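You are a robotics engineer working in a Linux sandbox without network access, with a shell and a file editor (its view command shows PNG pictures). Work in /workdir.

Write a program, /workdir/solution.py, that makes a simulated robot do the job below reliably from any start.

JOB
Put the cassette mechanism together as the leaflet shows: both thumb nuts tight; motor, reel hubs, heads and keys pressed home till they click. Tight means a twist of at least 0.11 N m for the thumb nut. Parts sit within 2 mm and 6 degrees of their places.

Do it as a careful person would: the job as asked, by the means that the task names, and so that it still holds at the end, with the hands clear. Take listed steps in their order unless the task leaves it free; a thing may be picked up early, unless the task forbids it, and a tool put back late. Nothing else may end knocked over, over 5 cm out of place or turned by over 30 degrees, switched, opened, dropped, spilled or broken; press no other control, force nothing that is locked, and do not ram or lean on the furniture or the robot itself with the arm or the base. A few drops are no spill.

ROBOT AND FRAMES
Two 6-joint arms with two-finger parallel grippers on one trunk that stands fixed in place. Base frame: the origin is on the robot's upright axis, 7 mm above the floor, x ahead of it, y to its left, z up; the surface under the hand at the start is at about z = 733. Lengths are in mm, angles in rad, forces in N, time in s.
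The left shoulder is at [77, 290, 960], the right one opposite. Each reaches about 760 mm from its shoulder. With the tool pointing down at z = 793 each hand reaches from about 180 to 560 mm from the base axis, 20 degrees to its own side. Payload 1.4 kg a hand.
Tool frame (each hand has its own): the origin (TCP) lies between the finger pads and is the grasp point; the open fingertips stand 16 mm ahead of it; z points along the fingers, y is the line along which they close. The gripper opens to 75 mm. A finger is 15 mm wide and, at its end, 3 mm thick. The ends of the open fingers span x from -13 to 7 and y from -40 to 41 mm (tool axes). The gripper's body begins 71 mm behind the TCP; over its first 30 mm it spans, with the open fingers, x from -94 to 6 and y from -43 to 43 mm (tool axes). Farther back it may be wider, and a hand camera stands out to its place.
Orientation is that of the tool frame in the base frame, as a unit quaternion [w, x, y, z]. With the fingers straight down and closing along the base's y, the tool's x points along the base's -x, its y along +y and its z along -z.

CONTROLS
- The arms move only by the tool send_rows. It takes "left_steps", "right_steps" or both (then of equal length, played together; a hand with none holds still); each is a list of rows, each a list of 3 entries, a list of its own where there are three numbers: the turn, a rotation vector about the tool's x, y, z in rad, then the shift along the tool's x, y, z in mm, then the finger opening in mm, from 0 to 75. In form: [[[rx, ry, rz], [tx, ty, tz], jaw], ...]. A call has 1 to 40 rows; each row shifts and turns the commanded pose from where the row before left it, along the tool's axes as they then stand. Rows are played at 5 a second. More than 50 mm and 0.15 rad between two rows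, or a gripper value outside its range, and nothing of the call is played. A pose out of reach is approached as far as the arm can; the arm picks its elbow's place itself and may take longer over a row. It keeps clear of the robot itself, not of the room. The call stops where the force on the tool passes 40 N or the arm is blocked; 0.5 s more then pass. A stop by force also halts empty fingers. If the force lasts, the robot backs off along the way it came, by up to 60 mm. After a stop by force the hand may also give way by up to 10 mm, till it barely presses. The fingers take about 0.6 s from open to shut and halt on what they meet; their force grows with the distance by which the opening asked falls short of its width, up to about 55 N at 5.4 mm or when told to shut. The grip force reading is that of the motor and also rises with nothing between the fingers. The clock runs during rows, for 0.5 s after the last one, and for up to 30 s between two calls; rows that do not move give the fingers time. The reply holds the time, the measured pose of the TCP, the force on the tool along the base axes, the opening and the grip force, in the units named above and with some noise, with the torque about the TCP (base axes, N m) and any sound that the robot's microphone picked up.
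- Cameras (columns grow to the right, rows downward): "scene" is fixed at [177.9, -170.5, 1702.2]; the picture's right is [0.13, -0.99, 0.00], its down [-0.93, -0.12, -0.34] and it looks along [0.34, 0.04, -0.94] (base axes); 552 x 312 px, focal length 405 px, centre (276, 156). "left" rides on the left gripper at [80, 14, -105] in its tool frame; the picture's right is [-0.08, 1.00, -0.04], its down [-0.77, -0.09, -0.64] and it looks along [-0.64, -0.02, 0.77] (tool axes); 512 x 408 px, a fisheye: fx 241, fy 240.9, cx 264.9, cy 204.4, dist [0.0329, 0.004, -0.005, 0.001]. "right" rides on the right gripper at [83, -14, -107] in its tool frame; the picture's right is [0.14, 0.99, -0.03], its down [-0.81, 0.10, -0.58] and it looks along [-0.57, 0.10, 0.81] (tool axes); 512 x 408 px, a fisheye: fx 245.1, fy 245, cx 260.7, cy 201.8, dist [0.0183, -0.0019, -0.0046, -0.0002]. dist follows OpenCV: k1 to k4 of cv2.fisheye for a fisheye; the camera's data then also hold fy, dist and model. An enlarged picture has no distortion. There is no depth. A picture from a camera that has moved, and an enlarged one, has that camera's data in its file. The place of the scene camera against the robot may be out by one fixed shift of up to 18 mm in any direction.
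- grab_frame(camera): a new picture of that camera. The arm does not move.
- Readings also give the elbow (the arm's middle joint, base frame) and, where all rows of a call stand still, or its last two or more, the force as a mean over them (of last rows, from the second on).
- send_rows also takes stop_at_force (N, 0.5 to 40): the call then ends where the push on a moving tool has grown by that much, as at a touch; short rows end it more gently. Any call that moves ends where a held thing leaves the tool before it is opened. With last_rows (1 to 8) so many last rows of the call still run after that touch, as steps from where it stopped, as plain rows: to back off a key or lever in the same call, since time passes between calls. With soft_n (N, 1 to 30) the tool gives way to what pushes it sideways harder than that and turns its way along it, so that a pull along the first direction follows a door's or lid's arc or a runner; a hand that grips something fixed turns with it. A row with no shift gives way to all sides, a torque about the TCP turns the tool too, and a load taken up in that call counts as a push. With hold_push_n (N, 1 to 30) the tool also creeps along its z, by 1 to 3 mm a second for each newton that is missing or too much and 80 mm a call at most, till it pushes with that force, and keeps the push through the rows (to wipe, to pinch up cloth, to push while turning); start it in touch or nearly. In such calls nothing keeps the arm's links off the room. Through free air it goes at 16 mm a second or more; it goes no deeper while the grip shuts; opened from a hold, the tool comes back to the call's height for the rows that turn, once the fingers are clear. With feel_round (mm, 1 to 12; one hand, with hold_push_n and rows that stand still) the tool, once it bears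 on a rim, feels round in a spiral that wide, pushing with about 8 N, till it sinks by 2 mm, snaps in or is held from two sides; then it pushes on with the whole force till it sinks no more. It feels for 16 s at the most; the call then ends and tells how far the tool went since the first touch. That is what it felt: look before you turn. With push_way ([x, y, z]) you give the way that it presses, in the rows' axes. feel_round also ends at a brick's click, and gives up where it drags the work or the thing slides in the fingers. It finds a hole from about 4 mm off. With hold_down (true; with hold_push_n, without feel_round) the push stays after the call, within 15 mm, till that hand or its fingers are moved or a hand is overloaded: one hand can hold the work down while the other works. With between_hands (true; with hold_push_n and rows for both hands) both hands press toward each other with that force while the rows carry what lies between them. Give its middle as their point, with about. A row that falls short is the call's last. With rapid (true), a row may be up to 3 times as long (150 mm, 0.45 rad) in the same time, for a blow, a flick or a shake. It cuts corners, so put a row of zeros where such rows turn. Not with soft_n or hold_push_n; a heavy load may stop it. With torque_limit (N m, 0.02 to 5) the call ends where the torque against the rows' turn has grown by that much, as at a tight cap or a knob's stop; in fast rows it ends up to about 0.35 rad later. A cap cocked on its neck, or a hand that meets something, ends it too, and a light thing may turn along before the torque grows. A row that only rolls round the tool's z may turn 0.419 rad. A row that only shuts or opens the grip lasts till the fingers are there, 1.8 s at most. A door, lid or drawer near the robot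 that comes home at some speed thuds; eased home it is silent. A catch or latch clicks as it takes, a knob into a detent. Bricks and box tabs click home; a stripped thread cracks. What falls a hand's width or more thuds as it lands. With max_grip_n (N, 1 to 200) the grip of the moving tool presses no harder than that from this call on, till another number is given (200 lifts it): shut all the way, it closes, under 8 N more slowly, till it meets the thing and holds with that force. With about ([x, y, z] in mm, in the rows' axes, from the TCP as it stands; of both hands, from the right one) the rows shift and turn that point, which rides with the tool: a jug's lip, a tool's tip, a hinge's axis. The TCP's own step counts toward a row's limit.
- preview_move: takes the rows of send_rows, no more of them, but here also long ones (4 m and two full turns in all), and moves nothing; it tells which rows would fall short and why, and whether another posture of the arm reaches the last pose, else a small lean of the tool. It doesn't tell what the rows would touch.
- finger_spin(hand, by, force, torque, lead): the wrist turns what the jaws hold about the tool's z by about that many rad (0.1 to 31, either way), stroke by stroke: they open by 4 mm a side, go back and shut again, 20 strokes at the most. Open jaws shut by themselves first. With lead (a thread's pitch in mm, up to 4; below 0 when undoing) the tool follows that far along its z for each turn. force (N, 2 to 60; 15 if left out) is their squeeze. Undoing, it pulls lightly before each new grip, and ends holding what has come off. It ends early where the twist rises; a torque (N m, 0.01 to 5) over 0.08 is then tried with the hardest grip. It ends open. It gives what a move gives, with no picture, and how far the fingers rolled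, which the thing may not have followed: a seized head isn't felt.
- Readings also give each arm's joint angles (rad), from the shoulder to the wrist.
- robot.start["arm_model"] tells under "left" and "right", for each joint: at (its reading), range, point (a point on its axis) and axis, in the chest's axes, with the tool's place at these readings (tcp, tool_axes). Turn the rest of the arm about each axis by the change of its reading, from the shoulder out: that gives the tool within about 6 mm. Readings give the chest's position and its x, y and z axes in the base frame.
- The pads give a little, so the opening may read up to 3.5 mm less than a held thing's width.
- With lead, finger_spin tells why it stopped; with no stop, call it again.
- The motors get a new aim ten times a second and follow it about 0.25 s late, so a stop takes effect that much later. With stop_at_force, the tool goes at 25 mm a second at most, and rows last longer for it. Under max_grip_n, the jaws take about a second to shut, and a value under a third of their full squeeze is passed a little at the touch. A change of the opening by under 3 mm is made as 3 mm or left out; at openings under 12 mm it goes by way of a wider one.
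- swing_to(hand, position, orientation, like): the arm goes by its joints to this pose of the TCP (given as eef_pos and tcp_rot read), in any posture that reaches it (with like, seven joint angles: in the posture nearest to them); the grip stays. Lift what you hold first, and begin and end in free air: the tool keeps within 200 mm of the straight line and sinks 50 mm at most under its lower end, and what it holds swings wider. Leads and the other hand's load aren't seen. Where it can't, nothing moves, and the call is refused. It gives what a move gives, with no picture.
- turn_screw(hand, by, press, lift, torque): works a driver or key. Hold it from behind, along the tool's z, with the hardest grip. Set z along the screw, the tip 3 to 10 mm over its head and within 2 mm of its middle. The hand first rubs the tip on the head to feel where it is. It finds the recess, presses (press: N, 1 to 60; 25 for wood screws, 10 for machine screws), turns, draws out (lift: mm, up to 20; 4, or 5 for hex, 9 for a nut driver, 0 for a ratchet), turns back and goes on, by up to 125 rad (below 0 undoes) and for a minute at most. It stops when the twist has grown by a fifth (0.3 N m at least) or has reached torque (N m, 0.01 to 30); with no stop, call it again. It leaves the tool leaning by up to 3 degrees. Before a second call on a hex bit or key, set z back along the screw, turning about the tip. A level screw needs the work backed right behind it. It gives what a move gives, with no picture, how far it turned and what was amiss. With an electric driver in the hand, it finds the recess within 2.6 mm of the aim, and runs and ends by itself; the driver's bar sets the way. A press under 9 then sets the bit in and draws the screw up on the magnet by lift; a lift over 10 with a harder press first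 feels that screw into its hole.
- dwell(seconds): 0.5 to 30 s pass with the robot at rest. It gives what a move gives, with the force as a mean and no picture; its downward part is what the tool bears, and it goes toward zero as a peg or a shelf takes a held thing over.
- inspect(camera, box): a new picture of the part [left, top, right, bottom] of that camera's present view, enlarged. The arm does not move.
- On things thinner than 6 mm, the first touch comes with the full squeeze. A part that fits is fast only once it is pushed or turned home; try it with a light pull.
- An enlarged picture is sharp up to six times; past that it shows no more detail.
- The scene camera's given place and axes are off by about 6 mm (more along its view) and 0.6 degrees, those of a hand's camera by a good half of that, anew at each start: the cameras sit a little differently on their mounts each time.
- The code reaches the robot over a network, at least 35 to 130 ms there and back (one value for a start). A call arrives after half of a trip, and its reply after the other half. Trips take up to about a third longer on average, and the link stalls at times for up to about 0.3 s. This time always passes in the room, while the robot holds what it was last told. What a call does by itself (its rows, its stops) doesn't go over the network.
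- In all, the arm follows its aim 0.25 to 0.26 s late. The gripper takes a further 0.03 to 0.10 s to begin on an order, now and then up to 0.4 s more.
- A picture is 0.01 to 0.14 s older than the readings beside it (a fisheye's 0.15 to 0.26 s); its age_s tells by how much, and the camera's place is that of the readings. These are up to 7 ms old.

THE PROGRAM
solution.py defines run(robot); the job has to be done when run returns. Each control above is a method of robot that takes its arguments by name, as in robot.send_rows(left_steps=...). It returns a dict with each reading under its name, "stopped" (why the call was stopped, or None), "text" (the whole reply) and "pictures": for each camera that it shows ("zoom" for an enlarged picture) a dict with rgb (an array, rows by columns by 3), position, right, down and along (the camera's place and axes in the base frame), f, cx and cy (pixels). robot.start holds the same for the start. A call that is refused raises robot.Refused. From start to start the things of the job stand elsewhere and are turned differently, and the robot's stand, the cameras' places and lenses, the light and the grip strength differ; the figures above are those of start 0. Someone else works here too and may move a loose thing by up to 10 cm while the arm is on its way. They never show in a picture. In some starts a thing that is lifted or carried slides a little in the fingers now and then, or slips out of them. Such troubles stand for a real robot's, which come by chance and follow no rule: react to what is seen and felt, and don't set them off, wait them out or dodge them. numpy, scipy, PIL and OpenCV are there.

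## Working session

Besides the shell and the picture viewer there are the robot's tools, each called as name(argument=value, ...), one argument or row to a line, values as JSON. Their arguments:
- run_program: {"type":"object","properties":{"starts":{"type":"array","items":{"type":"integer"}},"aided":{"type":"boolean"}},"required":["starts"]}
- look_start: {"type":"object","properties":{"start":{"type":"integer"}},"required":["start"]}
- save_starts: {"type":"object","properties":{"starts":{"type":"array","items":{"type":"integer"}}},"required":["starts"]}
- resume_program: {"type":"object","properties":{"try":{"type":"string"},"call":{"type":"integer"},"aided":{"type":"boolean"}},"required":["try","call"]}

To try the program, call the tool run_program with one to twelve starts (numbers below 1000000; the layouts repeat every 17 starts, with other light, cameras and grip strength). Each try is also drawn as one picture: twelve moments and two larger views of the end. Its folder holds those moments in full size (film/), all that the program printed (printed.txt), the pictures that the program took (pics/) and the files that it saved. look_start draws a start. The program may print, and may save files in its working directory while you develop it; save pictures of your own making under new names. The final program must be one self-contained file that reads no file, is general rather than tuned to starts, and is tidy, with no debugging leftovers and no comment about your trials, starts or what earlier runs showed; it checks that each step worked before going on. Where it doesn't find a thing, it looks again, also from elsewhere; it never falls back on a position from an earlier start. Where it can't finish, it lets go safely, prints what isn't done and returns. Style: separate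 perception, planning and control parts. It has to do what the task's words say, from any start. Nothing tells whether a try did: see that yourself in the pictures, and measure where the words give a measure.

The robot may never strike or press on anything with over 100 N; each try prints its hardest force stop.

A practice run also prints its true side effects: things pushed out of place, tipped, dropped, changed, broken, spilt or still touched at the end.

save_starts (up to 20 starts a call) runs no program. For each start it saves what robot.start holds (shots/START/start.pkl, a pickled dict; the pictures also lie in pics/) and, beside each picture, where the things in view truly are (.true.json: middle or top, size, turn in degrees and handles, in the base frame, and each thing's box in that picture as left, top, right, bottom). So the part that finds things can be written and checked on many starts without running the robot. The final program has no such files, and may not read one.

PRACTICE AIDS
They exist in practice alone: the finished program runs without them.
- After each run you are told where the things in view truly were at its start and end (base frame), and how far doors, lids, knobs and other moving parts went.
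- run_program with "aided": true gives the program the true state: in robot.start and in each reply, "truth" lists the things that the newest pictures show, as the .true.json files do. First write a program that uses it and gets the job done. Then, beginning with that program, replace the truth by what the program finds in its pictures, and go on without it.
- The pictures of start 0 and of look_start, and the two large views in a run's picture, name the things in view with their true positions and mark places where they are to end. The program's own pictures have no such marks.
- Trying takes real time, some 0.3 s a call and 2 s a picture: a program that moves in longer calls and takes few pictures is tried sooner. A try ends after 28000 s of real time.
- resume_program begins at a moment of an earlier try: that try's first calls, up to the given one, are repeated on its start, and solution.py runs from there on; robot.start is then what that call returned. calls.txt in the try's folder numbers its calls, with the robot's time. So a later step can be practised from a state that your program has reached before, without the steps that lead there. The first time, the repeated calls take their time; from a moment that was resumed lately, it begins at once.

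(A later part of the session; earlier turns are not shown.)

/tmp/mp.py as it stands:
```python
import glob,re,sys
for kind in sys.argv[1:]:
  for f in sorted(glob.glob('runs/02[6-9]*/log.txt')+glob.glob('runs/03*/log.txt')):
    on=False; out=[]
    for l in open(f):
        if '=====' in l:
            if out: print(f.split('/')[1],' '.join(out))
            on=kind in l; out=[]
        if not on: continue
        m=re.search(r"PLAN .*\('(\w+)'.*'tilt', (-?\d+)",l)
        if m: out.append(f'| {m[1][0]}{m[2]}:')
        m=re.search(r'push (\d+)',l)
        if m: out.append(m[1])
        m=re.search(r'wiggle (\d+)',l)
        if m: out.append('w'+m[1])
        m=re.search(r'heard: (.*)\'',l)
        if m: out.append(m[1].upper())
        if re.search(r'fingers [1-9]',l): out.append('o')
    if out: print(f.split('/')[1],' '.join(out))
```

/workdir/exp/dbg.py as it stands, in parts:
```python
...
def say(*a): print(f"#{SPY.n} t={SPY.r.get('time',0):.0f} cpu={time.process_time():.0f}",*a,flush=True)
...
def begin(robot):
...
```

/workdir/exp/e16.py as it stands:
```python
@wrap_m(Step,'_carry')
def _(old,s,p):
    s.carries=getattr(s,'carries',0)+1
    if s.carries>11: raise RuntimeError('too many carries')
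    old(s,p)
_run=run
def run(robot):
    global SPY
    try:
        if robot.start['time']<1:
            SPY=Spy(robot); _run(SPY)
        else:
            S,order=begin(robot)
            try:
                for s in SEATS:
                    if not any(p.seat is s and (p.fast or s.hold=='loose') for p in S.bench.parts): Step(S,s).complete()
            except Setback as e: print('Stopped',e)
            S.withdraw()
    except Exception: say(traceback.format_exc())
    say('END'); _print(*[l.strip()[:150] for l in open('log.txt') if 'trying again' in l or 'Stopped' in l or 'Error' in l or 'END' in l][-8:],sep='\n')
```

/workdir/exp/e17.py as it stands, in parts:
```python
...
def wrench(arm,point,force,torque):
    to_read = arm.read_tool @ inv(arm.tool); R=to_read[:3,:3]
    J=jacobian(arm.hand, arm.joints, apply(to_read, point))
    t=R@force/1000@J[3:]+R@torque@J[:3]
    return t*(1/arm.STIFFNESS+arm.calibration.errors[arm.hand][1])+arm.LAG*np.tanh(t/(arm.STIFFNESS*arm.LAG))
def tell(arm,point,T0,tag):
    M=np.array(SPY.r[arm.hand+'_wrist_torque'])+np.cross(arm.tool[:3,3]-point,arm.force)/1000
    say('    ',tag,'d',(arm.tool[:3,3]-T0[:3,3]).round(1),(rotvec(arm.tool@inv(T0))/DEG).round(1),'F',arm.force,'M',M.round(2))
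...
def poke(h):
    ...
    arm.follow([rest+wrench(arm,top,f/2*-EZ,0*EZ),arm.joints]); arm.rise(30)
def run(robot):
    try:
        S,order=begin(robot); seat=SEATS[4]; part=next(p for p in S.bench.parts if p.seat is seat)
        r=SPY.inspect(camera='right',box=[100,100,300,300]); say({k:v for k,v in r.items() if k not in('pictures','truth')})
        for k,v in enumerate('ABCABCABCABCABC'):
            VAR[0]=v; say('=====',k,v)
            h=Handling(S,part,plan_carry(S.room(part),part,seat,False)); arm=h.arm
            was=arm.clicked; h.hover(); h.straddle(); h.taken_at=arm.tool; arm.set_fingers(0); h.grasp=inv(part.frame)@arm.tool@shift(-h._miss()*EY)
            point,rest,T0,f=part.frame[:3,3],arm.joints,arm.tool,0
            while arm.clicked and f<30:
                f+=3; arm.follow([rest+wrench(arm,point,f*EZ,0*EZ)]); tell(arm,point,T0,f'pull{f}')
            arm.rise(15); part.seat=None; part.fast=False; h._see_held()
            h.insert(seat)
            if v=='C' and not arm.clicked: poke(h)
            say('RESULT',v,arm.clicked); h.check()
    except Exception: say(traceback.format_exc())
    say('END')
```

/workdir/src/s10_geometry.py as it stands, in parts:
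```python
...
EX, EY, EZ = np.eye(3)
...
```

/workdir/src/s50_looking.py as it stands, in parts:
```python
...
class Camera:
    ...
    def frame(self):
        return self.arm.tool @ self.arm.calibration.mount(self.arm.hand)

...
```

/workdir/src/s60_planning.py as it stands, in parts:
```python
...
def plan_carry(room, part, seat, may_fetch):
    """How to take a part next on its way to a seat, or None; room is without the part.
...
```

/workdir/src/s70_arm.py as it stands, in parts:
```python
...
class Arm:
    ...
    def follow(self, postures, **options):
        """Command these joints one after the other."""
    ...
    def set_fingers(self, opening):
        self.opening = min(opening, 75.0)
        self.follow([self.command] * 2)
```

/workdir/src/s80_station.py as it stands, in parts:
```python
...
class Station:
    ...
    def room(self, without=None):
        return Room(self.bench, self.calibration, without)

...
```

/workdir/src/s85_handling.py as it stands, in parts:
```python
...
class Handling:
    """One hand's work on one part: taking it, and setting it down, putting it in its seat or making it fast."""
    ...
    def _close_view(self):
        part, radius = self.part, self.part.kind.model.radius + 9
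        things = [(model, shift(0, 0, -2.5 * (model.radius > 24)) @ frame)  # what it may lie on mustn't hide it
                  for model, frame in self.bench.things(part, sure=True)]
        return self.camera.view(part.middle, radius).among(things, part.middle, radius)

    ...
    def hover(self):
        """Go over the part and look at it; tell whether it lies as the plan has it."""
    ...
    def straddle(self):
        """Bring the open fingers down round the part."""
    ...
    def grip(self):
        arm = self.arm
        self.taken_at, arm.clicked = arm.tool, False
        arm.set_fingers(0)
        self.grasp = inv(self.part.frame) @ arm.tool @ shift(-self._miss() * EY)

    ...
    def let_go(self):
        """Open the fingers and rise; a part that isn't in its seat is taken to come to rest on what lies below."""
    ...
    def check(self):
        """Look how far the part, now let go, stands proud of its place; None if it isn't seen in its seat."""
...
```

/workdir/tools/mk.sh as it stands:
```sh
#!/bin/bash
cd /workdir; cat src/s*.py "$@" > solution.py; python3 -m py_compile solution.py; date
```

```bash
cd /workdir; grep -v "desc\|lying" runs/034_start45/log.txt | cut -c1-190
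```

```text
resumed /workdir/runs/029_start45/st/0220_plan.pkl
#0 t=377 cpu=1 order ['record key', 'wind key', 'play key', 'stop key'] 0.9324358359068952
#221 t=377 cpu=1 {'stopped': None, 'text': '2.15 times; it has an f, cx and cy of its own', '2.15 times; it has an f, cx and cy of its own': ''}
#221 t=377 cpu=1 ===== 0 A
#221 t=377 cpu=1 PLAN motor [434.45 -33.32 747.7 ] ('right', np.float64(28.0), np.float64(38.0), 'cost', np.float64(1.3), 'tilt', 8, None)
#234 t=411 cpu=2    fingers 0 -> 26.4 [-0.5 -0.1 -0.6]
#236 t=412 cpu=2    held 0.89 [-0.6  0.   0.3] [-0. -0.  0.]
#240 t=417 cpu=3    seat 0.69 ch [-0.5  0.1 -0.2] OFF [-0.25 -0.61 13.06] [-0.1 -0.2  0.1]
#245 t=425 cpu=3    seat 0.7 ch [-0.  -0.2 -0.1] OFF [-0.27 -0.28  7.4 ] [-0.1 -0.1 -0.1]
#246 t=427 cpu=3    sink [ 0.8  0.1 -5.8] F [ 0.1 -0.2  0.7]
#247 t=427 cpu=3    held 0.94 [ 0.6 -0.1 -0.6] [ 0.  0. -0.]
#248 t=427 cpu=4    seat 0.67 ch [-0.3  0.1 -0.2] OFF [-0.17  0.13  2.25] [ 0.3 -0.1 -0.1]
#249 t=428 cpu=4      p6 d [-0.6 -0.3 -2. ] [-0.1  0.1  0. ] F [1.4 1.1 6.4] M [-0.01  0.04 -0.03]
#250 t=429 cpu=4      p10 d [-1.2 -0.4 -3.1] [-0.1  0.3  0. ] F [-1.1 -1.4 10.1] M [ 0.01 -0.01  0.04]
   #251 REPLY None ['heard: snap']
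#251 t=430 cpu=4      p14 d [-2.1  0.1 -4.3] [0.  0.4 0.2] F [-2.8 -2.4 15.3] M [-0.06  0.28 -0.02]
#252 t=431 cpu=4      off d [-1.1  1.1 -1.7] [0.1 0.1 0.1] F [ 4.5  3.6 -1.3] M [-0.09  0.3   0.07]
#254 t=434 cpu=4    fingers 32.9 -> 32.4 [-0.2 -0.1  0.1]
#255 t=436 cpu=4 RESULT A True
#257 t=436 cpu=5    seat 0.69 ch [ 0.9 -0.3 -0.3] OFF [-0.22  0.28  0.56] [-0.3  0.  -0.2]
#257 t=436 cpu=5    CHECK proud 0.89 fast False truth [[435.0, -34.0, 762.0]]
#257 t=436 cpu=5 ===== 1 B
#257 t=436 cpu=5 PLAN motor [434.37 -33.19 747.7 ] ('right', np.float64(28.0), np.float64(38.0), 'cost', np.float64(1.3), 'tilt', 8, None)
#263 t=446 cpu=5    fingers 0 -> 26.4 [-0.1 -0.1 -0.3]
#264 t=447 cpu=5      pull3 d [ 0.3 -0.5  0.3] [-0.1 -0.1 -0.1] F [-7.3 -3.1 -1.3] M [ 0.05 -0.3  -0.04]
#265 t=448 cpu=5      pull6 d [4.7 1.2 7.1] [ 0.2 -0.7 -0.1] F [-0.7 -0.2 -4.2] M [-0.11 -0.17 -0.01]
#266 t=448 cpu=5      pull9 d [10.3  3.  19.5] [ 0.8 -2.6 -0.3] F [ 3.1  2.  -4.8] M [-0.21  0.06  0.03]
#267 t=449 cpu=5      pull12 d [14.1  5.2 29.7] [ 1.5 -3.8 -0.3] F [-0.8 -1.  -3.8] M [-0.09 -0.13  0.01]
#268 t=450 cpu=5      pull15 d [18.9  8.7 39.4] [ 2.  -5.  -0.3] F [-3.3 -3.6 -5.1] M [ 0.09 -0.28 -0.02]
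#269 t=451 cpu=5      pull18 d [21.7 11.1 51. ] [ 2.7 -6.2  0.1] F [ 1.2  0.8 -6. ] M [-0.21  0.07  0.05]
#270 t=452 cpu=5      pull21 d [27.9 13.3 63.3] [ 3.6 -7.9 -0.1] F [ 4.3  3.4 -3.4] M [-0.53  0.41  0.06]
#271 t=452 cpu=5      pull24 d [33.1 16.6 72.9] [ 4.5 -9.1 -0. ] F [-4.7 -3.4 -4.7] M [ 0.15 -0.48 -0.05]
#272 t=453 cpu=5      pull27 d [37.8 18.9 83.9] [  5.4 -10.6  -0. ] F [-0.9 -0.9 -7.5] M [-0.13 -0.   -0.05]
#273 t=454 cpu=5      pull30 d [41.7 22.8 97.2] [  6.7 -12.2  -0.1] F [-0.8 -2.1 -4.3] M [ 0.02 -0.09 -0.05]
#279 t=460 cpu=6    seat 0.53 ch [0.1 5.4 8.1] OFF [0.24 0.36 1.24] [ 0.2  0.1 -1.1]
#286 t=473 cpu=6    seat 0.67 ch [0.1 0.4 7. ] OFF [-0.22  0.33  0.62] [-0.2 -0.  -0.8]
#287 t=474 cpu=6    sink [ 0.  -0.2 -5.7] F [ 0.9  0.4 -1.6]
#288 t=475 cpu=6      ease0.7 d [-1.  -0.4 -1.9] [ 0.2  0.3 -0.1] F [-0.4 -0.2 -0.3] M [-0.12 -0.08 -0.01]
#289 t=476 cpu=6      ease0.45 d [-1.  -0.5 -1.9] [ 0.2  0.4 -0.1] F [-1.3  0.2 -1.4] M [-0.09 -0.14 -0.05]
#290 t=477 cpu=6      ease0.25 d [-1.4 -1.1 -2.9] [ 0.4  0.6 -0.1] F [ 0.2 -0.8 -2.7] M [-0.1  -0.17 -0.04]
#292 t=480 cpu=6    fingers 32.9 -> 32.4 [ 0.7 -0.2  0.7]
#293 t=482 cpu=6 RESULT B True
#295 t=482 cpu=7    seat 0.19 ch [  0.9   1.8 -10.1] OFF [0.01 0.32 0.68] [-0.4  0.1  0.2]
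#295 t=482 cpu=7    CHECK proud -2.16 fast False truth [[432.0, -41.0, 768.0]]
#295 t=482 cpu=7 ===== 2 C
#295 t=482 cpu=7 PLAN motor [433.6  -35.42 747.7 ] ('right', np.float64(28.0), np.float64(38.0), 'cost', np.float64(1.3), 'tilt', 8, None)
#302 t=496 cpu=8    fingers 0 -> 26.4 [-0.3 -0.  -0.4]
#303 t=497 cpu=8      pull3 d [-0.1 -0.1  2.3] [-0.5 -0.1  0.1] F [ 7.5  4.9 -4.8] M [-0.24  0.28 -0.05]
#304 t=498 cpu=8      pull6 d [ 6.1 -1.2 10.7] [-0.4 -1.6 -0.3] F [ 2.8  0.5 -3.9] M [-0.13  0.06  0.02]
#305 t=499 cpu=8      pull9 d [10.7  2.  19.4] [ 0.3 -2.7 -0.2] F [-2.3 -1.7 -4.3] M [-0.04 -0.21 -0.02]
#306 t=499 cpu=8      pull12 d [14.1  4.3 29.1] [ 0.8 -3.8 -0.2] F [-3.  -2.7 -3.9] M [-0.01 -0.29 -0.03]
#307 t=500 cpu=8      pull15 d [18.9  5.9 40.5] [ 1.6 -5.2 -0.3] F [-4.8 -3.4 -4.2] M [ 0.08 -0.4  -0.06]
#308 t=501 cpu=8      pull18 d [24.1  9.1 50.9] [ 2.5 -6.4 -0.1] F [ 2.1  2.4 -2.6] M [-0.38  0.13  0.01]
#309 t=502 cpu=8      pull21 d [27.1 10.6 59.9] [ 3.2 -7.3 -0.1] F [-7.5 -4.9 -4.4] M [ 0.2  -0.73 -0.14]
#310 t=502 cpu=8      pull24 d [32.7 14.6 72.4] [ 4.3 -9.  -0.2] F [ 7.2  5.6 -4.1] M [-0.87  0.77  0.03]
#311 t=503 cpu=8      pull27 d [35.7 19.5 85.3] [  5.4 -10.6  -0. ] F [ 9.9  6.6 -3.3] M [-1.11  1.12  0.09]
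#312 t=504 cpu=8      pull30 d [40.5 21.4 94.8] [  6.1 -12.    0. ] F [-5.2 -4.  -5.4] M [ 0.26 -0.6  -0.02]
#318 t=510 cpu=8    seat 0.35 ch [-0.1  5.5  9. ] OFF [0.32 0.37 1.38] [ 0.2  0.1 -2.1]
#324 t=520 cpu=9    seat 0.67 ch [0.8 0.7 6.5] OFF [-0.25  0.32  0.63] [-0.2 -0.  -1.8]
#325 t=522 cpu=9    sink [-0.2 -0.4 -6.1] F [-1.3 -1.9 -0.9]
#327 t=524 cpu=9    fingers 32.9 -> 32.4 [-1.1  0.7  0. ]
#328 t=526 cpu=9 RESULT C True
#330 t=526 cpu=10    seat 0.42 ch [-0.   0.4 -9.3] OFF [-0.42  0.2   0.54] [-0.4 -0.   0. ]
#330 t=526 cpu=10    CHECK proud -1.35 fast False truth [[432.0, -41.0, 769.0]]
#330 t=526 cpu=10 ===== 3 A
#330 t=526 cpu=10 PLAN motor [432.98 -37.42 747.7 ] ('right', np.float64(28.0), np.float64(38.0), 'cost', np.float64(1.3), 'tilt', 8, None)
#337 t=540 cpu=10    fingers 0 -> 26.4 [ 0.  -0.2 -0.2]
#338 t=541 cpu=10      pull3 d [ 0.  -0.1  2.2] [-0.1 -0.1  0.1] F [ 7.2  5.1 -3.8] M [-0.15  0.18  0.08]
#339 t=542 cpu=10      pull6 d [ 5.  -1.7  9. ] [-0.5 -1.4 -0.3] F [ 1.5  0.8 -3.9] M [-0.16 -0.03  0.03]
#340 t=543 cpu=10      pull9 d [ 9.3  1.7 20.8] [ 0.2 -2.8 -0.1] F [ 8.9  6.1 -4.9] M [-0.39  0.46  0.08]
#341 t=544 cpu=10      pull12 d [11.8  1.7 28.1] [ 0.4 -3.5 -0.1] F [ 1.3  1.5 -4.6] M [-0.15 -0.05  0.03]
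#342 t=544 cpu=10      pull15 d [15.2  4.  38.9] [ 1.  -4.5  0. ] F [ 0.4  1.3 -5.2] M [-0.24 -0.1   0.01]
#343 t=545 cpu=10      pull18 d [19.3  6.2 48.9] [ 1.5 -5.5 -0.1] F [-2.2 -0.8 -3.4] M [-0.02 -0.26 -0.  ]
#344 t=546 cpu=10      pull21 d [22.2  7.2 59.8] [ 2.2 -6.7 -0. ] F [ 0.4 -0.2 -3.9] M [-0.13 -0.04  0.01]
#345 t=547 cpu=10      pull24 d [26.9 11.3 73.3] [ 3.2 -8.4  0. ] F [ 9.5  5.7 -2.3] M [-0.73  1.    0.1 ]
#346 t=548 cpu=10      pull27 d [29.5 11.5 80.2] [ 3.5 -9.2  0.1] F [-1.8 -1.  -4.6] M [-0.05 -0.22 -0.03]
#347 t=548 cpu=10      pull30 d [34.  13.8 93.8] [  4.8 -10.7   0. ] F [-3.5 -2.2 -4.4] M [ 0.06 -0.44 -0.05]
#349 t=549 cpu=10    held 0.79 [ 0.  -0.1  0.5] [ 0.  0. -0.]
#352 t=554 cpu=10    held 0.79 [ 0.3 -0.1 -0.1] [ 0.  1. -0.]
#353 t=554 cpu=11 Traceback (most recent call last):
  File "solution.py", line 2783, in run
    h.insert(seat)
    ~~~~~~~~^^^^^^
  File "solution.py", line 2317, in insert
    height = self._enter(seat, self._best_place(seat))
  File "solution.py", line 2329, in _enter
    self._see_seat(self._see_held(), place)
    ~~~~~~~~~~~~~~^^^^^^^^^^^^^^^^^^^^^^^^^
  File "solution.py", line 2606, in <lambda>
    old=getattr(cls,name); setattr(cls,name,lambda *a,**k: f(old,*a,**k))
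                                                           ~^^^^^^^^^^^^
  File "solution.py", line 2661, in _
    try: off=old(s,close,place)
             ~~~^^^^^^^^^^^^^^^
  File "solution.py", line 2176, in _see_seat
    raise Unseen("the chassis can't be made out")
<run_path>.Unseen: the chassis can't be made out

#353 t=554 cpu=11 END
```

```bash
cd /workdir && python3 - <<'E'
s=open('exp/e17.py').read()
s=s[:s.index('def run(robot)')]+'''
def run(robot):
    try:
        S,order=begin(robot); seat=SEATS[4]; part=next(p for p in S.bench.parts if p.seat is seat)
        h=Handling(S,part,plan_carry(S.room(part),part,seat,False)); arm=h.arm
        h.hover()
        def tr(): h._close_view(); say('truth',[{k:v for k,v in t.items() if k in('centre','tilt','turn','top','yaw')} for t in SPY.fresh if 'motor' in t['name'] and 'drive' in t['name']])
        tr()
        for v in open('/workdir/exp/var').read().split():
            if arm.clicked: break
            say('=====',v)
            if v=='poke': poke(h); tr(); continue
            arm.set_fingers(h.carry.opening); h.straddle(); h.grip()
            point,rest,T0,f=part.frame[:3,3],arm.joints,arm.tool,2
            while not arm.clicked and f<18:
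                f+=4; arm.follow([rest+wrench(arm,point,sh*f*-EZ,0*EZ) for sh in (.9,1)]); tell(arm,point,T0,f'p{f}')
            tr()
            ways=dict(twist=[(0,0,0,0,0,t) for t in (.4,-.4,.8,-.8)],rock=[(0,0,0,a*np.cos(t),a*np.sin(t),0) for a in(.25,.5) for t in np.arange(4)*np.pi/2],
                side=[(5*np.cos(t),5*np.sin(t),0,0,0,0) for t in np.arange(6)*np.pi/3])[v]
            for w in np.array(ways):
                if arm.clicked: break
                arm.follow([rest+wrench(arm,point,f*-EZ+sh*w[:3],sh*w[3:]) for sh in (.5,1)]); tell(arm,point,T0,f'{v} {w}')
            arm.follow([rest+wrench(arm,point,f/2*-EZ,0*EZ),arm.joints]); tell(arm,point,T0,'off')
            h.let_go(); h.check(); tr()
    except Exception: say(traceback.format_exc())
    say('END')
'''
open('exp/e18.py','w').write(s)
E
echo "twist rock side poke" > exp/var; tools/mk.sh exp/dbg.py exp/e18.py
```

```text
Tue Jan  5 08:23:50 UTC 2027
```

resume_program(
  try="029_start45",
  call=220,
  aided=true,
)

```text
start 45: the program ran to its end; ended at 406 s after 20 calls; force stops 0; side effects: the hand isn't clear of cd motor; picture: runs/035_start45/film.png
truly, at the start (base frame, mm): flywheel middle [471.0, 287.0, 747.0], turned 137.0 degrees; idler gear middle [504.0, 389.0, 739.0], turned -155.0 degrees; cam gear middle [205.0, 10.0, 739.0], turned 32.0 degrees; reel gear middle [463.0, 152.0, 747.0], turned -58.0 degrees; reel gear middle [323.0, 396.0, 739.0], turned -178.0 degrees; deck plate middle [282.0, 244.0, 755.0], turned 76.0 degrees; pinch roller middle [516.0, -308.0, 738.0], turned -68.0 degrees; drive motor middle [268.0, 337.0, 755.0], turned -2.0 degrees; thumb nut middle [351.0, -82.0, 747.0], turned -73.0 degrees; reel hub middle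 [265.0, -340.0, 740.0], turned 120.0 degrees; thumb nut middle [215.0, -174.0, 738.0], turned -105.0 degrees; reel hub middle [519.0, -77.0, 740.0], turned 107.0 degrees; play head middle [514.0, -264.0, 747.0], turned -75.0 degrees; erase head middle [240.0, -102.0, 746.0], turned -84.0 degrees; record key cap middle [487.0, 84.0, 748.0], turned 34.0 degrees; wind key cap middle [253.0, -260.0, 748.0], turned -143.0 degrees
truly, at the end (base frame, mm): flywheel middle [471.0, 287.0, 747.0], turned 137.0 degrees; idler gear middle [405.0, 6.0, 755.0], turned -4.0 degrees; cam gear middle [385.0, 90.0, 755.0], turned -121.0 degrees; reel gear middle [411.0, 72.0, 755.0], turned -62.0 degrees; reel gear middle [412.0, 32.0, 755.0], turned 42.0 degrees; deck plate middle [282.0, 244.0, 755.0], turned 76.0 degrees; pinch roller middle [516.0, -308.0, 738.0], turned -68.0 degrees; drive motor middle [435.0, -33.0, 762.0], turned 165.0 degrees; thumb nut middle [351.0, -82.0, 747.0], turned -73.0 degrees; reel hub middle [519.0, -77.0, 740.0], turned 107.0 degrees; play head middle [514.0, -264.0, 747.0], turned -75.0 degrees; record key cap middle [486.0, 84.0, 748.0], turned 34.0 degrees; wind key cap middle [253.0, -260.0, 748.0], turned -143.0 degrees; play key cap middle [273.0, 105.0, 748.0], turned 3.0 degrees; stop key cap middle [354.0, -173.0, 748.0], turned -148.0 degrees; cassette chassis middle [386.0, 32.0, 758.0], turned -87.0 degrees
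```

```bash
cd /workdir; grep -v "desc\|lying" runs/035_start45/log.txt | cut -c1-190
```

```text
resumed /workdir/runs/029_start45/st/0220_plan.pkl
#0 t=377 cpu=1 order ['record key', 'wind key', 'play key', 'stop key'] 0.9324358359068952
#220 t=377 cpu=1 PLAN motor [434.45 -33.32 747.7 ] ('right', np.float64(28.0), np.float64(38.0), 'cost', np.float64(1.3), 'tilt', 8, None)
#225 t=390 cpu=2 truth [{'centre': [435.0, -33.0, 764.0], 'yaw': 165.0, 'tilt': 0}]
#225 t=390 cpu=2 ===== twist
#226 t=392 cpu=2    fingers 38.0 -> 38.0 [0. 0. 0.]
#229 t=397 cpu=2    fingers 0 -> 26.4 [ 0.4 -0.3 -1.2]
#230 t=398 cpu=2      p6 d [-0.3 -0.1 -1.2] [0.1 0.1 0. ] F [3.1 2.9 5.8] M [-0.08  0.15 -0.04]
#231 t=399 cpu=2      p10 d [-0.8 -0.  -2.3] [ 0.2  0.2 -0.1] F [ 2.5  1.9 13.1] M [-0.03  0.09  0.04]
   #232 REPLY None ['heard: snap']
#232 t=400 cpu=2      p14 d [-1.1 -0.1 -3.4] [ 0.2  0.4 -0.1] F [-4.2 -1.5 15.8] M [-0.13 -0.03  0.06]
#233 t=400 cpu=2 truth [{'centre': [434.0, -33.0, 763.0], 'yaw': 165.0, 'tilt': 0}]
#234 t=401 cpu=2      off d [-0.3  0.1 -1.4] [-0.   0.3 -0.1] F [-6.  -3.5  0.6] M [ 0.03 -0.15  0.04]
#236 t=403 cpu=2    fingers 32.9 -> 32.4 [-0.1 -0.   0.3]
#239 t=405 cpu=3    seat 0.7 ch [ 0.  -0.2 -0.2] OFF [-0.03  0.32  0.67] [-0.3 -0.   0.1]
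#239 t=405 cpu=3    CHECK proud 0.76 fast False truth [[435.0, -33.0, 762.0]]
#240 t=405 cpu=3 truth [{'centre': [435.0, -33.0, 762.0], 'yaw': 165.0, 'tilt': 0}]
#240 t=405 cpu=3 END
```

```bash
cd /workdir && python3 /tmp/mp.py head key | grep "^03\|^029" | cut -c1-150; sed -n 135,222p src/s30*.py
```

```text
029_start35 | r0: o | r-37: w5 w5 w5 w5 w5 w5 w5 w5 w5 o | r-37: w5 w5 10 10 10 10 10 10 10 10 w10 10 14 18 w5 w5 w5 w5 10 10 10 10 10 10 10 10 w10 10
029_start38 | r1: o | r-37: w5 10 10 10 10 10 10 10 10 w10 10 14 18 w5 10 10 10 10 10 10 10 10 w10 10 14 18 w5 w5 10 10 10 10 10 10 10 10 w10 10 14 SN
029_start38 o | r-30: o | r-37: w5 10 10 10 10 10 10 10 10 w10 10 14 SNAP', 'STOPS SO FAR: 2, THE HARDEST AT 40 N o
029_start39 | r7: | r8: o | r-38: w5 10 10 10 10 10 10 10 10 w10 10 14 18 SNAP o
029_start39 | r45: o | r-38: w5 o | r-37: w5 o | r-37: w5 o | r-38: w5 10 10 10 10 10 10 10 10 w10 10 14 18 SNAP o
029_start44 | r0: o | r-38: w5 10 10 10 10 10 10 10 10 w10 10 14 18 w5 w5 10 10 10 10 10 10 10 10 w10 10 14 18 w5 10 10 10 10 10 10 10 10 w10 10 14 18
029_start44 | r45: o | l-37: w5 10 14 SNAP o | l7: w6 10 14 18 22 26 30 34 o
029_start45 | r-15: o | r-37: w5 10 10 10 10 10 10 10 10 w10 10 14 SNAP o
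029_start45 | r-15: o | r-37: w5 10 10 10 10 10 10 10 10 w10 10 14 18 SNAP o
030_start35 | r0: o | r-37: w5 w10 14 18 w5 w10 14 18 SNAP o
030_start35 | l-21: o | l-37: w5 w10 14 18 w5 w10 14 18 w5 w10 14 18 w5 w10 14 18 w5 w10 14 18 14 18 22 26 o
030_start38 | r1: o | r-37: w5 w10 14 18 SNAP o
030_start38 o | r-30: o | r-38: w5 w10 14 SNAP o
033_start53 | r1: o | r-38: w5 w10 SNAP o
033_start53 | r-23: | r-38: | r-15: | r-15: o | r-38: w5 w10 14 SNAP o
033_start57 | r37: o | r-38: w5 w10 14 18 14 18 22 26 o | l8: w6 SNAP o
033_start57 | r45: | r37: o | r53: o | r53: w5 w10 SNAP o
033_start58 | r-1: o | r-37: w5 w10 14 18 SNAP o
033_start58 | r39: o | r-37: w5 w10 14 18 SNAP o
033_start60 | r-37: | r-37: w5 w10 14 SNAP o
033_start60 | r-21: o | r-38: w5 w10 14 18 SNAP o
029_start39 | r-8: w5 10 SNAP o
029_start39 | l0: o | l0: 10 SNAP o
029_start39 | r7: w5 10 10 10 10 10 10 10 10 SNAP w10 o
029_start39 | l-7: w5 10 SNAP o
029_start44 | r30: w5 10 14 SNAP o
029_start44 | r8: w5 SNAP o
029_start44 | r8: o | l0: w5 10 SNAP o
029_start44 | l-18: w5 SNAP o
029_start45 | r0: w5 10 SNAP o
029_start45 | l-8: 10 14 18 22 26 o | l8: w6 SNAP o
029_start45 | r-7: w5 SNAP o
029_start45 | l8: w5 10 SNAP o
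030_start38 | r23: w5 SNAP w10 o
030_start38 | l0: SNAP o
030_start38 | r0: w5 SNAP o
030_start38 | r8: SNAP w5 o
033_start53 | r9: w5 w10 SNAP o
033_start53 | l0: w5 w10 SNAP o
033_start53 | r-1: o | l1: w5 SNAP w10 o
033_start53 | l38: | r33: | r34: o | l0: w5 14 SNAP o
033_start57 | r30: w5 SNAP o
033_start57 | r15: w5 SNAP o
033_start57 | r8: SNAP o
033_start57 | r23: w5 SNAP o
033_start58 | l15: w5 SNAP o
033_start58 | r-1: w5 w10 14 18 w5 SNAP o
033_start58 | r-25: w5 SNAP w10 o
033_start58 | r0: w5 SNAP o
033_start60 | r-1: SNAP w5 o
033_start60 | l16: SNAP o
033_start60 | l-8: w5 14 18 22 26 o | l0: w6 SNAP o
033_start60 | l-14: w5 14 SNAP o


# The fingers close along an axis of the part, on opposite faces of a box (a flat one for a drum).
# flange: the radius to which the part widens under the box; within it, they have to stay above the box's foot.
Grip = namedtuple("Grip", "axis middle size flange", defaults=[0])


class Kind:
    """A sort of part. repeats: how often its looks repeat in one turn (0: always). stands: the
    directions, in its own axes, that may point down when it is set down; rests: others that may when it
    has fallen; lean: by how many degrees it may be let go askew and still fall onto the face meant."""

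    def __init__(self, name, scale, solids, grips, repeats=0, plain=None, stands=(-EZ,), rests=(), lean=23):
        self.name, self.repeats, self.lean = name, repeats, lean
        self.round, self.colour = repeats not in (1, 2), solids[0].colour
        self.model = Model(solids, 0.6).scaled(scale)
        self.plain = Model(plain, 0.6).scaled(scale) if plain else self.model
        self.large, self.broad = self.model.radius > 40, self.model.radius > 24
        self.grips = [Grip(grip.axis, *(np.multiply(measure, scale) for measure in grip[1:])) for grip in grips]
        self.stands, self.rests = unit(stands), unit([*stands, *rests])
        count = 24 if self.round else repeats
        self.twins = np.array([turn(2 * np.pi * k / count * EZ) for k in range(count)])

    def resting(self, down, yaw, ground):
        """Its frame when it lies that way up, with its middle over a point of the ground."""
        frame = pose(rot(yaw * EZ) @ rot(swing(down, -EZ)), ground) @ shift(-self.model.middle)
        return shift(0, 0, ground[2] - self.foot(frame)) @ frame

    def foot(self, frame):
        return apply(frame, self.plain.corners)[:, 2].min()


def catalogue(scale):
    def ends(width, height):
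        return Grip(2, (0, 0, height / 2), (width, width, height))

    def gear(name, count, colour):
        grips = [Grip(1, (0, 0, 9), (0, 11, 8), count / 2 + 1), Grip(1, (0, 0, 1.7), (0, count + 1.4, 3.4))]
        return Kind(name, scale, gear_solids(count, colour, False), grips, count, gear_solids(count, colour, True),
                    stands=[-EZ, (9.5, 0, count / 2 - 4.8)], rests=[EZ], lean=60)

    def head(name, width, *looks):
        grips = [Grip(0, (0, -1.5, 6), (width, 9, 12)), Grip(1, (0, 0, 6), (0, 12, 12)), Grip(2, (0, 0, 3), (6, 1, 18))]
        return Kind(name, scale, head_solids(width, *looks), grips, 1, stands=[EX, -EX, -EY], rests=[EZ, EY])

    def key(name, repeats, *looks):
        grips = [Grip(0, (0, 0, 6.4), (22, 17, 12.8)), Grip(1, (0, 0, 6.4), (19, 20, 12.8))]
        return Kind(name, scale, key_solids(*looks), grips, repeats, stands=[-EZ, EX, -EX, EY, -EY], rests=[EZ])

    kinds = [
        gear("reel gear", 34, "white"), gear("idler gear", 18, "blue"), gear("cam gear", 28, "yellow"),
        Kind("motor", scale, motor_solids(), [Grip(1, (0, 0, 15), (0, 30, 14))], rests=[EX], lean=30),
        Kind("flywheel", scale, flywheel_solids(),
             [Grip(1, (0, 0, 9.5), (0, 11, 7), 27), Grip(1, (0, 0, 3), (0, 54, 6))], rests=[EZ, (7, 0, 21.5)], lean=50),
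        Kind("deck plate", scale, deck_solids(), [Grip(k, (0, 21.5, 6), (25.6, 4.8, 8), 70) for k in (0, 1)], 1, lean=0),
        Kind("thumb nut", scale, nut_solids(False), [Grip(1, (0, 0, 7.6), (0, 19.3, 8.8)), ends(7, 12)], 20, nut_solids(True),
             stands=[-EZ, EX], rests=[EZ]),
        Kind("reel hub", scale, hub_solids(False),
             [Grip(1, (0, 0, 7.9), (0, 10.3, 9.4), 8.5), Grip(1, (0, 0, 1), (0, 17, 2)), ends(4.5, 15)], 6,
             hub_solids(True), stands=[-EZ, (10.7, 0, 3.1)], lean=38),
        head("erase head", 10.15, 9.4, "maroon"), head("play head", 15, 3.1, "steel"),
        Kind("pinch roller", scale, roller_solids(), [Grip(1, (0, 0, 5.5), (0, 14, 11)), ends(10, 11)],
             stands=[-EZ, EX], lean=30),
        key("record key", 2, "red", [circle(4.03, 24)]), key("play key", 1, "green", [arrow(-3.68, 4.59, 9.28)]),
        key("wind key", 1, "steel", [arrow(-6.05, 0, 8.15), arrow(0, 6.05, 8.15)]),
        key("stop key", 2, "white", [oblong(7, 7)], "black")]
    return {kind.name: kind for kind in kinds}


# Where a part goes. depth: how far it has to go from where it first meets the seat; slack: how far off
# it may be there and still be guided in; hold: "loose", "click" or "thread".
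Seat = namedtuple("Seat", "kind place depth slack hold")


def seats(key_order, scale):
    """The places of all parts, in the leaflet's order."""
    rows = [("reel gear", at, 0, 27.3, 1.9, "loose") for at in SPINDLES]
    rows += [("idler gear", IDLER_PIN, 0, 13.6, 1.9, "loose"), ("cam gear", CAM_PIN, 0, 13.6, 1.9, "loose"),
             ("motor", MOTOR_RING, 0, 7, 1.2, "click"), ("flywheel", FLYWHEEL_PIN, 0, 13.6, 1.9, "loose"),
             ("deck plate", (0, 0), 14.75, 25.9, 1.5, "loose")]
    rows += [("thumb nut", at, 16.75, 25.9, 1.9, "thread") for at in POSTS]
    rows += [("reel hub", at, 17, 27.3, 1.5, "click") for at in SPINDLES]
    rows += [(name, at, 8.1, 14.1, 1.2, "click") for name, at in zip(("erase head", "play head"), HEAD_SLOTS)]
    rows += [("pinch roller", ROLLER_PIN, 8.1, 20.3, 1.9, "loose")]
    rows += [(name, at, 3.75, 11.45, 1.4, "click") for name, at in zip(key_order, KEY_STEMS)][::-1]
    return [Seat(name, np.r_[at, foot] * scale, (entry - foot) * scale, slack, hold)
            for name, at, foot, entry, slack, hold in rows]
```

```bash
cd /workdir && sed -n 1,110p src/s55*.py; grep -n "clicked" src/*.py exp/dbg.py exp/e16.py tools/*.py
```

```text
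# =====================================================================================
# PERCEPTION: finding the parts
# =====================================================================================


def fit_part(views, kind, frame, prior, anchor=None, off=1.2):
    """Fit a part from a frame that is about off mm wrong: first its plain shape, then its teeth."""
    anchor = frame if anchor is None else anchor
    reach = max(4, off * max(view.pixels_per_mm(frame[:3, 3]) for view in views))
    frame = fit(views, kind.plain, frame, prior, np.geomspace(reach, 3.5, 4), anchor, 350).frame
    if kind.plain is not kind.model:
        phases = [turn(2 * np.pi * k / 4 / kind.repeats * EZ) for k in range(4)]
        frame = max((fit(views, kind.model, frame @ phase, prior, (reach / 2 + 1, 3), anchor @ phase, 350)
                     for phase in phases), key=lambda result: result.support).frame
    if kind.large:  # the plate's upper and lower edges are easily mistaken for each other
        frame = max((fit(views, kind.model, views[0].farther(frame, depth), prior, (4, 3, 2), anchor, 350)
                     for depth in (-3, -1.5, 0, 1.5, 3)), key=lambda result: result.support).frame
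    if kind.round:
        anchor = anchor @ turn(step_between(anchor, frame)[2] * EZ)
    return fit(views, kind.model, frame, prior, (3, 2, 2), anchor)


def untwisted(kind, result, frame):
    """The fit of a round part, turned about its axis to head like an earlier frame."""
    if kind.round:
        result = result._replace(frame=pose(rot(swing(frame[:3, 2], result.frame[:3, 2])) @ frame[:3, :3], result.frame[:3, 3]))
    return result


def refind_lying(view, kind, frame):
    """Fit a part that should lie about as it was seen before."""
    edges = EdgeMap(view, apply(frame, kind.model.middle), max(0.6, kind.model.radius / 50))
    prior = stiffness((0.04, 0.04, 0.2), (6, 6, 3), frame)
    guesses = [shift(0, 0, rise) @ frame for rise in (-8, -4, 0, 4)]
    return untwisted(kind, max((fit_part([view], kind, guess, prior, frame) for _, guess in edges.best(kind.plain, guesses, 22, 2)),
                               key=lambda result: result.support), frame)


def refind_held(view, kind, frame, tool):
    """Fit a part in the fingers, between whose pads it may have slid or turned."""
    prior = stiffness((0.05, 0.1, 0.05), (2, 0.7, 2), inv(tool) @ frame)
    results = [fit_part([view], kind, frame, prior)]
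    if results[0].support < 0.7:
        edges = EdgeMap(view, apply(frame, kind.model.middle), max(0.6, kind.model.radius / 50), level=False)
        guesses = [view.farther(turn(degrees * DEG * tool[:3, 1], apply(tool, (0, 0, 12))) @ frame, depth)
                   for degrees in range(-24, 25, 6) for depth in (-5, 0, 5)]
        results += [fit_part([view], kind, guess, prior, frame) for _, guess in edges.best(kind.plain, guesses, 16, 3)]
    return untwisted(kind, max(results, key=lambda result: result.support), frame)


def aside(kind, off):
    """How far the holes or pegs of a part, whose frame is so far off its place, are beside what they go with."""
    span = 55 if kind.large else 0 if kind.round else 4
    ends = np.array([span * EX, -span * EX])
    return np.linalg.norm((apply(off, ends) - ends)[:, :2], axis=1).max()


def standing(view, kind, frame, place, leeway):
    """How far a part seen in a frame stands proud of its place; None if it is aside by over the leeway, or askew."""
    off, sight = inv(place) @ frame, apply(inv(place), view.eye)
    if aside(kind, off) > leeway or angle_between(off[:3, 2], EZ) > 10 * DEG:
        return None
    return off[2, 3] - sight[2] * (off[:2, 3] @ sight[:2]) / (sight[:2] @ sight[:2] + 0.1 * sight[2] ** 2)


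# What the parts' colours may look like: least and most of log(red / green), log(blue / green), log(brightness).
COLOURS = {"white": ((-0.2, -0.4, 4.5), (0.25, 0.2, 6)), "steel": ((-0.25, -0.5, 3.8), (0.25, 0.2, 6)),
           "black": ((-0.3, -0.6, 2), (0.3, 0.2, 4.6)), "yellow": ((-0.05, -4, 3.8), (0.5, -0.5, 6)),
           "brass": ((-0.1, -4, 3.3), (0.55, -0.3, 6)), "blue": ((-3, 0.1, 3), (0, 1.5, 6)),
           "red": ((0.45, -2, 3), (4, 0.4, 6)), "green": ((-3, -1.5, 3), (-0.25, 0, 6)),
           "maroon": ((0.22, -1.5, 3), (1.3, 0.1, 5.1)), "can": ((-0.2, -3, 3.8), (1.3, 0.1, 6)),
           "orange": ((0.25, -4, 3.8), (1.4, -0.3, 6))}
LEEWAY = {"motor": 0.15, "reel hub": 0.1}  # for what mirrors, or has faint edges


def hues(pixels):
    red, green, blue = np.log(pixels + 10.0).T
    return np.stack([red - green, blue - green, (red + green + blue) / 3], -1)


def colour_misfit(view, kind, frame):
    """How far the colour seen where the part would be lies outside what it may be."""
    pixels = view.rgb[view.covered([(kind.plain, frame)]) > view.covered(view.screens[:1])][::3]
    if len(pixels) < 8:
        return 1.0
    if kind.colour == "steel":  # its darker faces mirror the board
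        pixels = pixels[pixels[:, 0] >= np.median(pixels[:, 0])]
    seen = hues(np.median(pixels, 0))
    return np.linalg.norm(seen - np.clip(seen, *COLOURS[kind.colour]))


def colour_near(view, kind, spot):
    """Whether the kind's colour, or that of the large plate's label, shows at all around a spot."""
    around = np.stack(np.meshgrid(*[np.arange(-16, 17.0)] * 2), -1) * view.pixels_per_mm(spot) + view.project(spot)
    seen = hues(cv2.remap(view.rgb, around.astype(np.float32), None, cv2.INTER_LINEAR).reshape(-1, 3))
    return (np.abs(seen - np.clip(seen, *COLOURS["orange" if kind.large else kind.colour])).max(1) < 0.05).sum() > 15


def fixture_mask(view, bench, width):
    """The edges of the board, the chassis and the parts on it in a view."""
    things = bench.things()[:2] + [(part.kind.plain, part.frame) for part in bench.parts if part.seat]
    return grown(view.dotted(np.vstack([outline(view, model, frame)[1] for model, frame in things])), width)


def unexplained_spots(view, bench):
    """Points where the picture shows something compact that isn't known for sure yet, the plainest first."""
    across, down, noise = view.slopes(0.9)
    xx, xy, yy = (across * across).sum(2), (across * down).sum(2), (down * down).sum(2)
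    known = [(part.kind.plain, part.frame) for part in bench.parts if part.sure and not (part.seat and part.kind.broad)]
    known += [(Model(leaflet_solids()[:1], 99).scaled(bench.leaflet.scale), bench.leaflet.frame),
src/s30_things.py:249:    fast: whether it has clicked or is tight."""
src/s70_arm.py:33:        self.opening, self.play, self.clicked = 75.0, np.zeros(6), False
src/s70_arm.py:47:            self.clicked = sound != "pop"
src/s85_handling.py:116:        self.taken_at, arm.clicked = arm.tool, False
src/s85_handling.py:239:            if arm.clicked:
src/s85_handling.py:260:        while not arm.clicked and force < most and np.linalg.norm(arm.force) < 33:
src/s85_handling.py:263:        self.part.fast |= arm.clicked
src/s90_job.py:91:        """Whether the part is seen to be all the way down, and has clicked or is tight where it should."""
```

```bash
cd /workdir && sed -n 224,330p src/s30*.py; sed -n 110,200p src/s55*.py; cat tools/fake.py
```

```text
# A finger's sections in the tool's frame: z, x of the back edge, and y of the inner and outer faces.
FINGER = np.array([[15.2, -7.2, -0.08, 3.0], [-11.3, -29.1, 0.72, 7.73], [-38.8, -54.7, 2.6, 19.24]])
FINGER_FRONT = 6.5


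def finger_model(opening):
    solids = []
    for side in (1, -1):
        rings = [(np.array([[FINGER_FRONT, inner], [FINGER_FRONT, outer - 0.6], [FINGER_FRONT - 0.6, outer],
                            [back, outer], [back, inner]]) + (0, opening / 2))[::side] * (1, side)
                 for _, back, inner, outer in FINGER]
        solids += [loft(rings[k + 1], FINGER[k + 1, 0], FINGER[k, 0], "black", rings[k], "smooth") for k in (0, 1)]
    model = Model(solids, 0.7)
    return model.keeping((np.abs(model.tangents[:, 2]) > 0.1) | (model.points[:, 2] > 14))


def palm_model(opening):
    """What else of a gripper its camera can't see through: the fingers' roots and the body."""
    roots = [loft(oblong(102, 27, (-44, side * (opening / 2 + 15.5))), -58, -38, "black",
                  oblong(62, 18, (-24, side * (opening / 2 + 11))), "hidden") for side in (1, -1)]
    return Model(roots + [loft(oblong(100, 110, (-44, 0)), -101, -58, "black", style="hidden")])


class Part:
    """One part, where it was last seen. seat: what it has been put on or in, or None while it is loose;
    fast: whether it has clicked or is tight."""

    def __init__(self, kind, frame, likeness):
        self.kind, self.frame, self.likeness = kind, frame, likeness
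        self.seat, self.fast = None, False

    def doubt(self):
        self.likeness = 0.5

    def agrees_with(self, other):
        return (self.kind is other.kind and np.linalg.norm(self.middle - other.middle) < 5
                and angle_between(self.frame[:3, 2], other.frame[:3, 2]) < 15 * DEG)

    @property
    def sure(self):
        return self.likeness > 0.57

    @property
    def middle(self):
        return apply(self.frame, self.kind.model.middle)


class Bench:
    """What is known of the work: the board with the chassis, the leaflet and the parts."""

    def __init__(self, frame, scale, leaflet=None):
        self.frame, self.scale, self.leaflet = frame, scale, leaflet
        self.chassis = Model(chassis_solids(), 1.2).scaled(scale)
        self.board = Model(board_solids(), 3).scaled(scale)
        self.board_top, self.table_top = frame[2, 3] + scale * np.array([BOARD_TOP, TABLE_TOP])
        self.kinds = catalogue(scale)
        self.parts = []
        self.mishaps = []  # wherever something went wrong: the hand, the tool's frame, and how much it counts

    def slide(self, seen, share):
        """Take the board, with all on it, to have slid a share of the way to where the chassis was seen."""
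        step = step_between(self.frame, seen) * (0, 0, share, share, share, 0)
        motion = nudge(self.frame, step) @ inv(self.frame)
        for part in self.parts:
            if self.beyond_board(part.middle) < 0:
                part.frame = motion @ part.frame
        self.frame = motion @ self.frame

    def beyond_board(self, points):
        """How far the points lie outside the board's outline (below 0: inside)."""
        local = apply(inv(self.frame), points)[..., :2] - BOARD_MIDDLE * self.scale
        return (np.abs(local) - BOARD_SIZE * self.scale / 2).max(-1)

    def on_table(self, points):
        return apply(inv(self.frame), points)[..., 1] > TABLE_FRONT * self.scale

    def on_chassis(self, points):
        return (np.abs(apply(inv(self.frame), points) / self.scale - CHASSIS_MIDDLE)[..., :2] < CHASSIS_SIZE / 2).all(-1)

    def floors(self, point, radius):
        """The heights of the broad surfaces that lie within radius of a point."""
        middle = apply(inv(self.frame), point)[:2]
        ring = np.vstack([circle(share * radius, 8, middle) for share in (0.2, 1)]) / self.scale
        tops = np.full(len(ring), float(TABLE_TOP))
        for solid in self.board.solids[:2] + self.chassis.solids[:1]:
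            tops[((ring > solid.high.min(0)[:2]) & (ring < solid.high.max(0)[:2])).all(1)] = solid.high[0, 2]
        return self.frame[2, 3] + self.scale * np.unique(tops)

    def floating(self, kind, frame, eye):
        """How much nearer than it is a resting part seems to an eye, going by the floor under it."""
        middle = apply(frame, kind.model.middle)
        height = min(kind.foot(frame) - self.floors(middle, kind.model.radius), key=abs)
        slope, spread = unit(eye - middle)[2], 0.01 * np.linalg.norm(eye - middle)
        return height * slope / (slope ** 2 + (0.5 / spread) ** 2) if abs(height) < 2 + 1.5 * spread else 0.0

    def things(self, without=None, sure=False):
        """Model and frame of everything on the bench, but for one part or the chassis."""
        return [(model, self.frame) for model in (self.board, self.chassis) if model is not without] + [
            (part.kind.plain, part.frame) for part in self.parts if part is not without and part.sure >= sure]


    known += [(Model(leaflet_solids()[:1], 99).scaled(bench.leaflet.scale), bench.leaflet.frame),
              (Model(bench.board.solids[2:], 99).scaled(bench.scale), bench.frame), *view.screens]
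    ignored = view.covered(known) | fixture_mask(view, bench, 0) | (view.rgb.max(2) < 8)
    weight = (1 - grown(ignored, 4)) / (xx + yy + 60 * noise ** 2)
    xx, xy, yy = (cv2.GaussianBlur(term * weight, (0, 0), 8) for term in (xx, xy, yy))
    roundness = (xx + yy) / 2 - np.hypot((xx - yy) / 2, xy)
    peaks = np.argwhere((roundness > 0.05) & (roundness == cv2.dilate(roundness, np.ones((21, 21), np.uint8))))
    peaks = peaks[np.argsort(-roundness[tuple(peaks.T)])]
    return view.on_level(peaks[:, ::-1], bench.board_top + 3)


def guesses_at(bench, kind, eye, spot, manner):
    """Frames in which a part may lie on the line of sight to a spot: the "usual" ways, the "other" ways
    that it can rest or lean on an edge, or "any" way."""
    usual = len(kind.stands) if "head" in kind.name else 1
    floors = bench.floors(spot, kind.model.radius + 8)
    slope = unit([bench.beyond_board(spot + axis) - bench.beyond_board(spot) for axis in np.eye(3)])
    lies = [(down, floor, 0) for down in (kind.rests[:usual] if manner == "usual" else kind.rests[usual:]) for floor in floors]
    if manner == "other" and len(floors) > 1:
        lies += [(down, floors[0], degrees) for down in kind.rests[:usual]
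                 for degrees in np.array([13, 26, 39]) * min(1, 22 / kind.model.radius)]
    if manner == "any":
        angles = np.linspace(0, np.pi, 13) if kind.round else np.arccos(np.linspace(1, 0.85 if kind.large else -1, 70))
        lies = [(rot(2.4 * k * EZ) @ rot(angle * EX) @ -EZ, floors[-1] + 16 * bench.on_chassis(spot), 0)
                for k, angle in enumerate(angles)]
    frames = []
    for down, floor, degrees in lies:
        lean, rest = turn(degrees * DEG * np.cross(EZ, slope)), kind.resting(down, 0, np.zeros(3))
        for yaw in [0] if kind.round and abs(down[2]) > 0.99 else np.arange(0, 360, 5 if kind.large else 15):
            frame = lean @ turn(yaw * DEG * EZ) @ rest
            middle = apply(frame, kind.model.middle)
            height = floor + middle[2] - kind.foot(frame)
            frames.append(shift(eye + (spot - eye) * (height - eye[2]) / (spot[2] - eye[2]) - middle) @ frame)
    return frames


def likeness(view, fixtures, kind, frame):
    """How well a part there accounts for a view (0..1): it is in sight, it has the right colour, its
    edges are in the picture, and the picture has no others there. Edges on the fixtures' mask count less."""
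    chosen, pixels, normals, lengths = outline(view, kind.model, frame)
    grain = view.pixels_per_mm(frame[:3, 3])
    region = grown(view.covered([(kind.plain, frame)]), 2 + 3 * grain) > grown(view.covered(view.screens[:1]), 3)
    if len(chosen) < 20 or not region.any():
        return 0.0
    in_sight = len(chosen) / len(kind.model.visible_edges(apply(inv(frame), view.eye)))
    offsets, belief = nearest_edges(view, pixels, normals, 2)
    lengths *= 1 - 0.7 * fixtures[tuple(pixels.round().astype(int).T[::-1])]
    found = lengths * belief * np.exp(-0.5 * (offsets / 1.2) ** 2) / lengths.sum()
    support = min(found.sum(), 4 * np.linalg.eigvalsh((normals.T * found) @ normals)[0])

    across, down = (slope[region] for slope in view.slopes(0.9)[:2])
    power = (across ** 2 + down ** 2).sum(1)
    strong = power > 0.04 * np.percentile(power, 98)
    distance, nearest = cKDTree(pixels).query(np.argwhere(region)[strong, ::-1], 3)
    square = ((across[strong, None] * normals[nearest, :1] + down[strong, None] * normals[nearest, 1:]) ** 2).sum(2)
    matched = np.clip((3.2 + 0.15 * grain - distance) / 1.5, 0, 1) * np.clip((square / power[strong, None] - 0.5) / 0.3, 0, 1)
    accounted = np.average(matched.max(1), weights=(power * (1 - 0.85 * fixtures[region]))[strong])
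    return support * accounted * min(1, in_sight / 0.8) - colour_misfit(view, kind, frame) + LEEWAY.get(kind.name, 0)


def recognise(view, bench, spot, kinds, lost=None):
    """The part of one of these kinds that the view most likely shows at a spot, or None.
    lost: a kind of which one may have tumbled there."""
    view = view.among(bench.things(sure=True), spot, 45)
    fixtures = fixture_mask(view, bench, 2 + 2 * view.pixels_per_mm(spot))
    kinds = [kind for kind in kinds if colour_near(view, kind, spot)]
    maps, best = {}, Part(None, None, 0.42)
    for manner, tilt, rise in (("usual", 0.03, 2), ("other", 0.15, 2), ("any", 0.3, 8)):
        guesses = []
        for kind in kinds if manner != "any" else [lost] * (lost in kinds):
            cell = 2.2 if kind.large else 1.0
            edges = maps[cell] = maps.get(cell) or EdgeMap(view, spot, cell)
            span = int((min(0.9 * kind.model.radius, 24) + 5) / cell)
            guesses += [(score - colour_misfit(view, kind, frame), kind, frame)
                        for score, frame in edges.best(kind.plain, guesses_at(bench, kind, view.eye, spot, manner), span, 2 + rise)]
        for _, kind, frame in sorted(guesses, key=lambda guess: -guess[0])[:5 + rise]:
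            frame = fit_part([view], kind, frame, stiffness((tilt, tilt, 0.2), (6, 6, rise), frame), off=2.5 * cell).frame
            part = Part(kind, frame, likeness(view, fixtures, kind, frame) - 0.08 * (frame[2, 2] < -0.7) - 0.04 * (manner == "any"))
            best = max(best, part, key=lambda part: part.likeness)
        if best.likeness > 0.7:
            break
    if best.kind:
        best.frame = view.farther(best.frame, bench.floating(best.kind, best.frame, view.eye))
    return best if best.kind else None


exec(open('/workdir/tools/load.py').read())
def restore(path):
    d=pickle.load(open(path,'rb')); c=Calibration(d['mounts']); c.errors=d['errors']; c.chassis=d['chassis']; c.scale=d['scale']
    b=Bench(d['frame'],d['scale'],Fit(*d['leaflet']))
    for n,f,s,*l in d['parts']: b.parts.append(Part(b.kinds[n],f,*(l or [1]))); b.parts[-1].seat=s and Seat(*s)
    return c,b,d
def mkview(d):
    v=View(dict(rgb=cv2.imdecode(d['png'],1),f=d['f'],cx=d['cx'],cy=d['cy']),d['frame']); v.tool=d['tool']; v.width=d['width']
    v.screens=[(finger_model(d['width']),d['tool'],.8),(palm_model(d['width']),d['tool'],0)]; return v
def tname(n): return {'motor':'drive motor'}.get(n,n+' cap'*('key' in n))
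def istrue(truth,name,frame,mid):
    for t in truth.get(tname(name),[]):
        if np.linalg.norm(mid-t['centre'])<13 and abs(np.arccos(np.clip(frame[2,2],-1,1))/DEG-t['tilt'])<15: return mid-t['centre']
def ground(b):
    for p in b.parts:
        if not p.seat:
            h=min(p.kind.foot(p.frame)-b.floors(p.middle,p.kind.model.radius),key=abs)
            p.frame=shift(0,0,-h)@p.frame
_restore=restore
def restore(path):
    c,b,d=_restore(path); ground(b); return c,b,d
```

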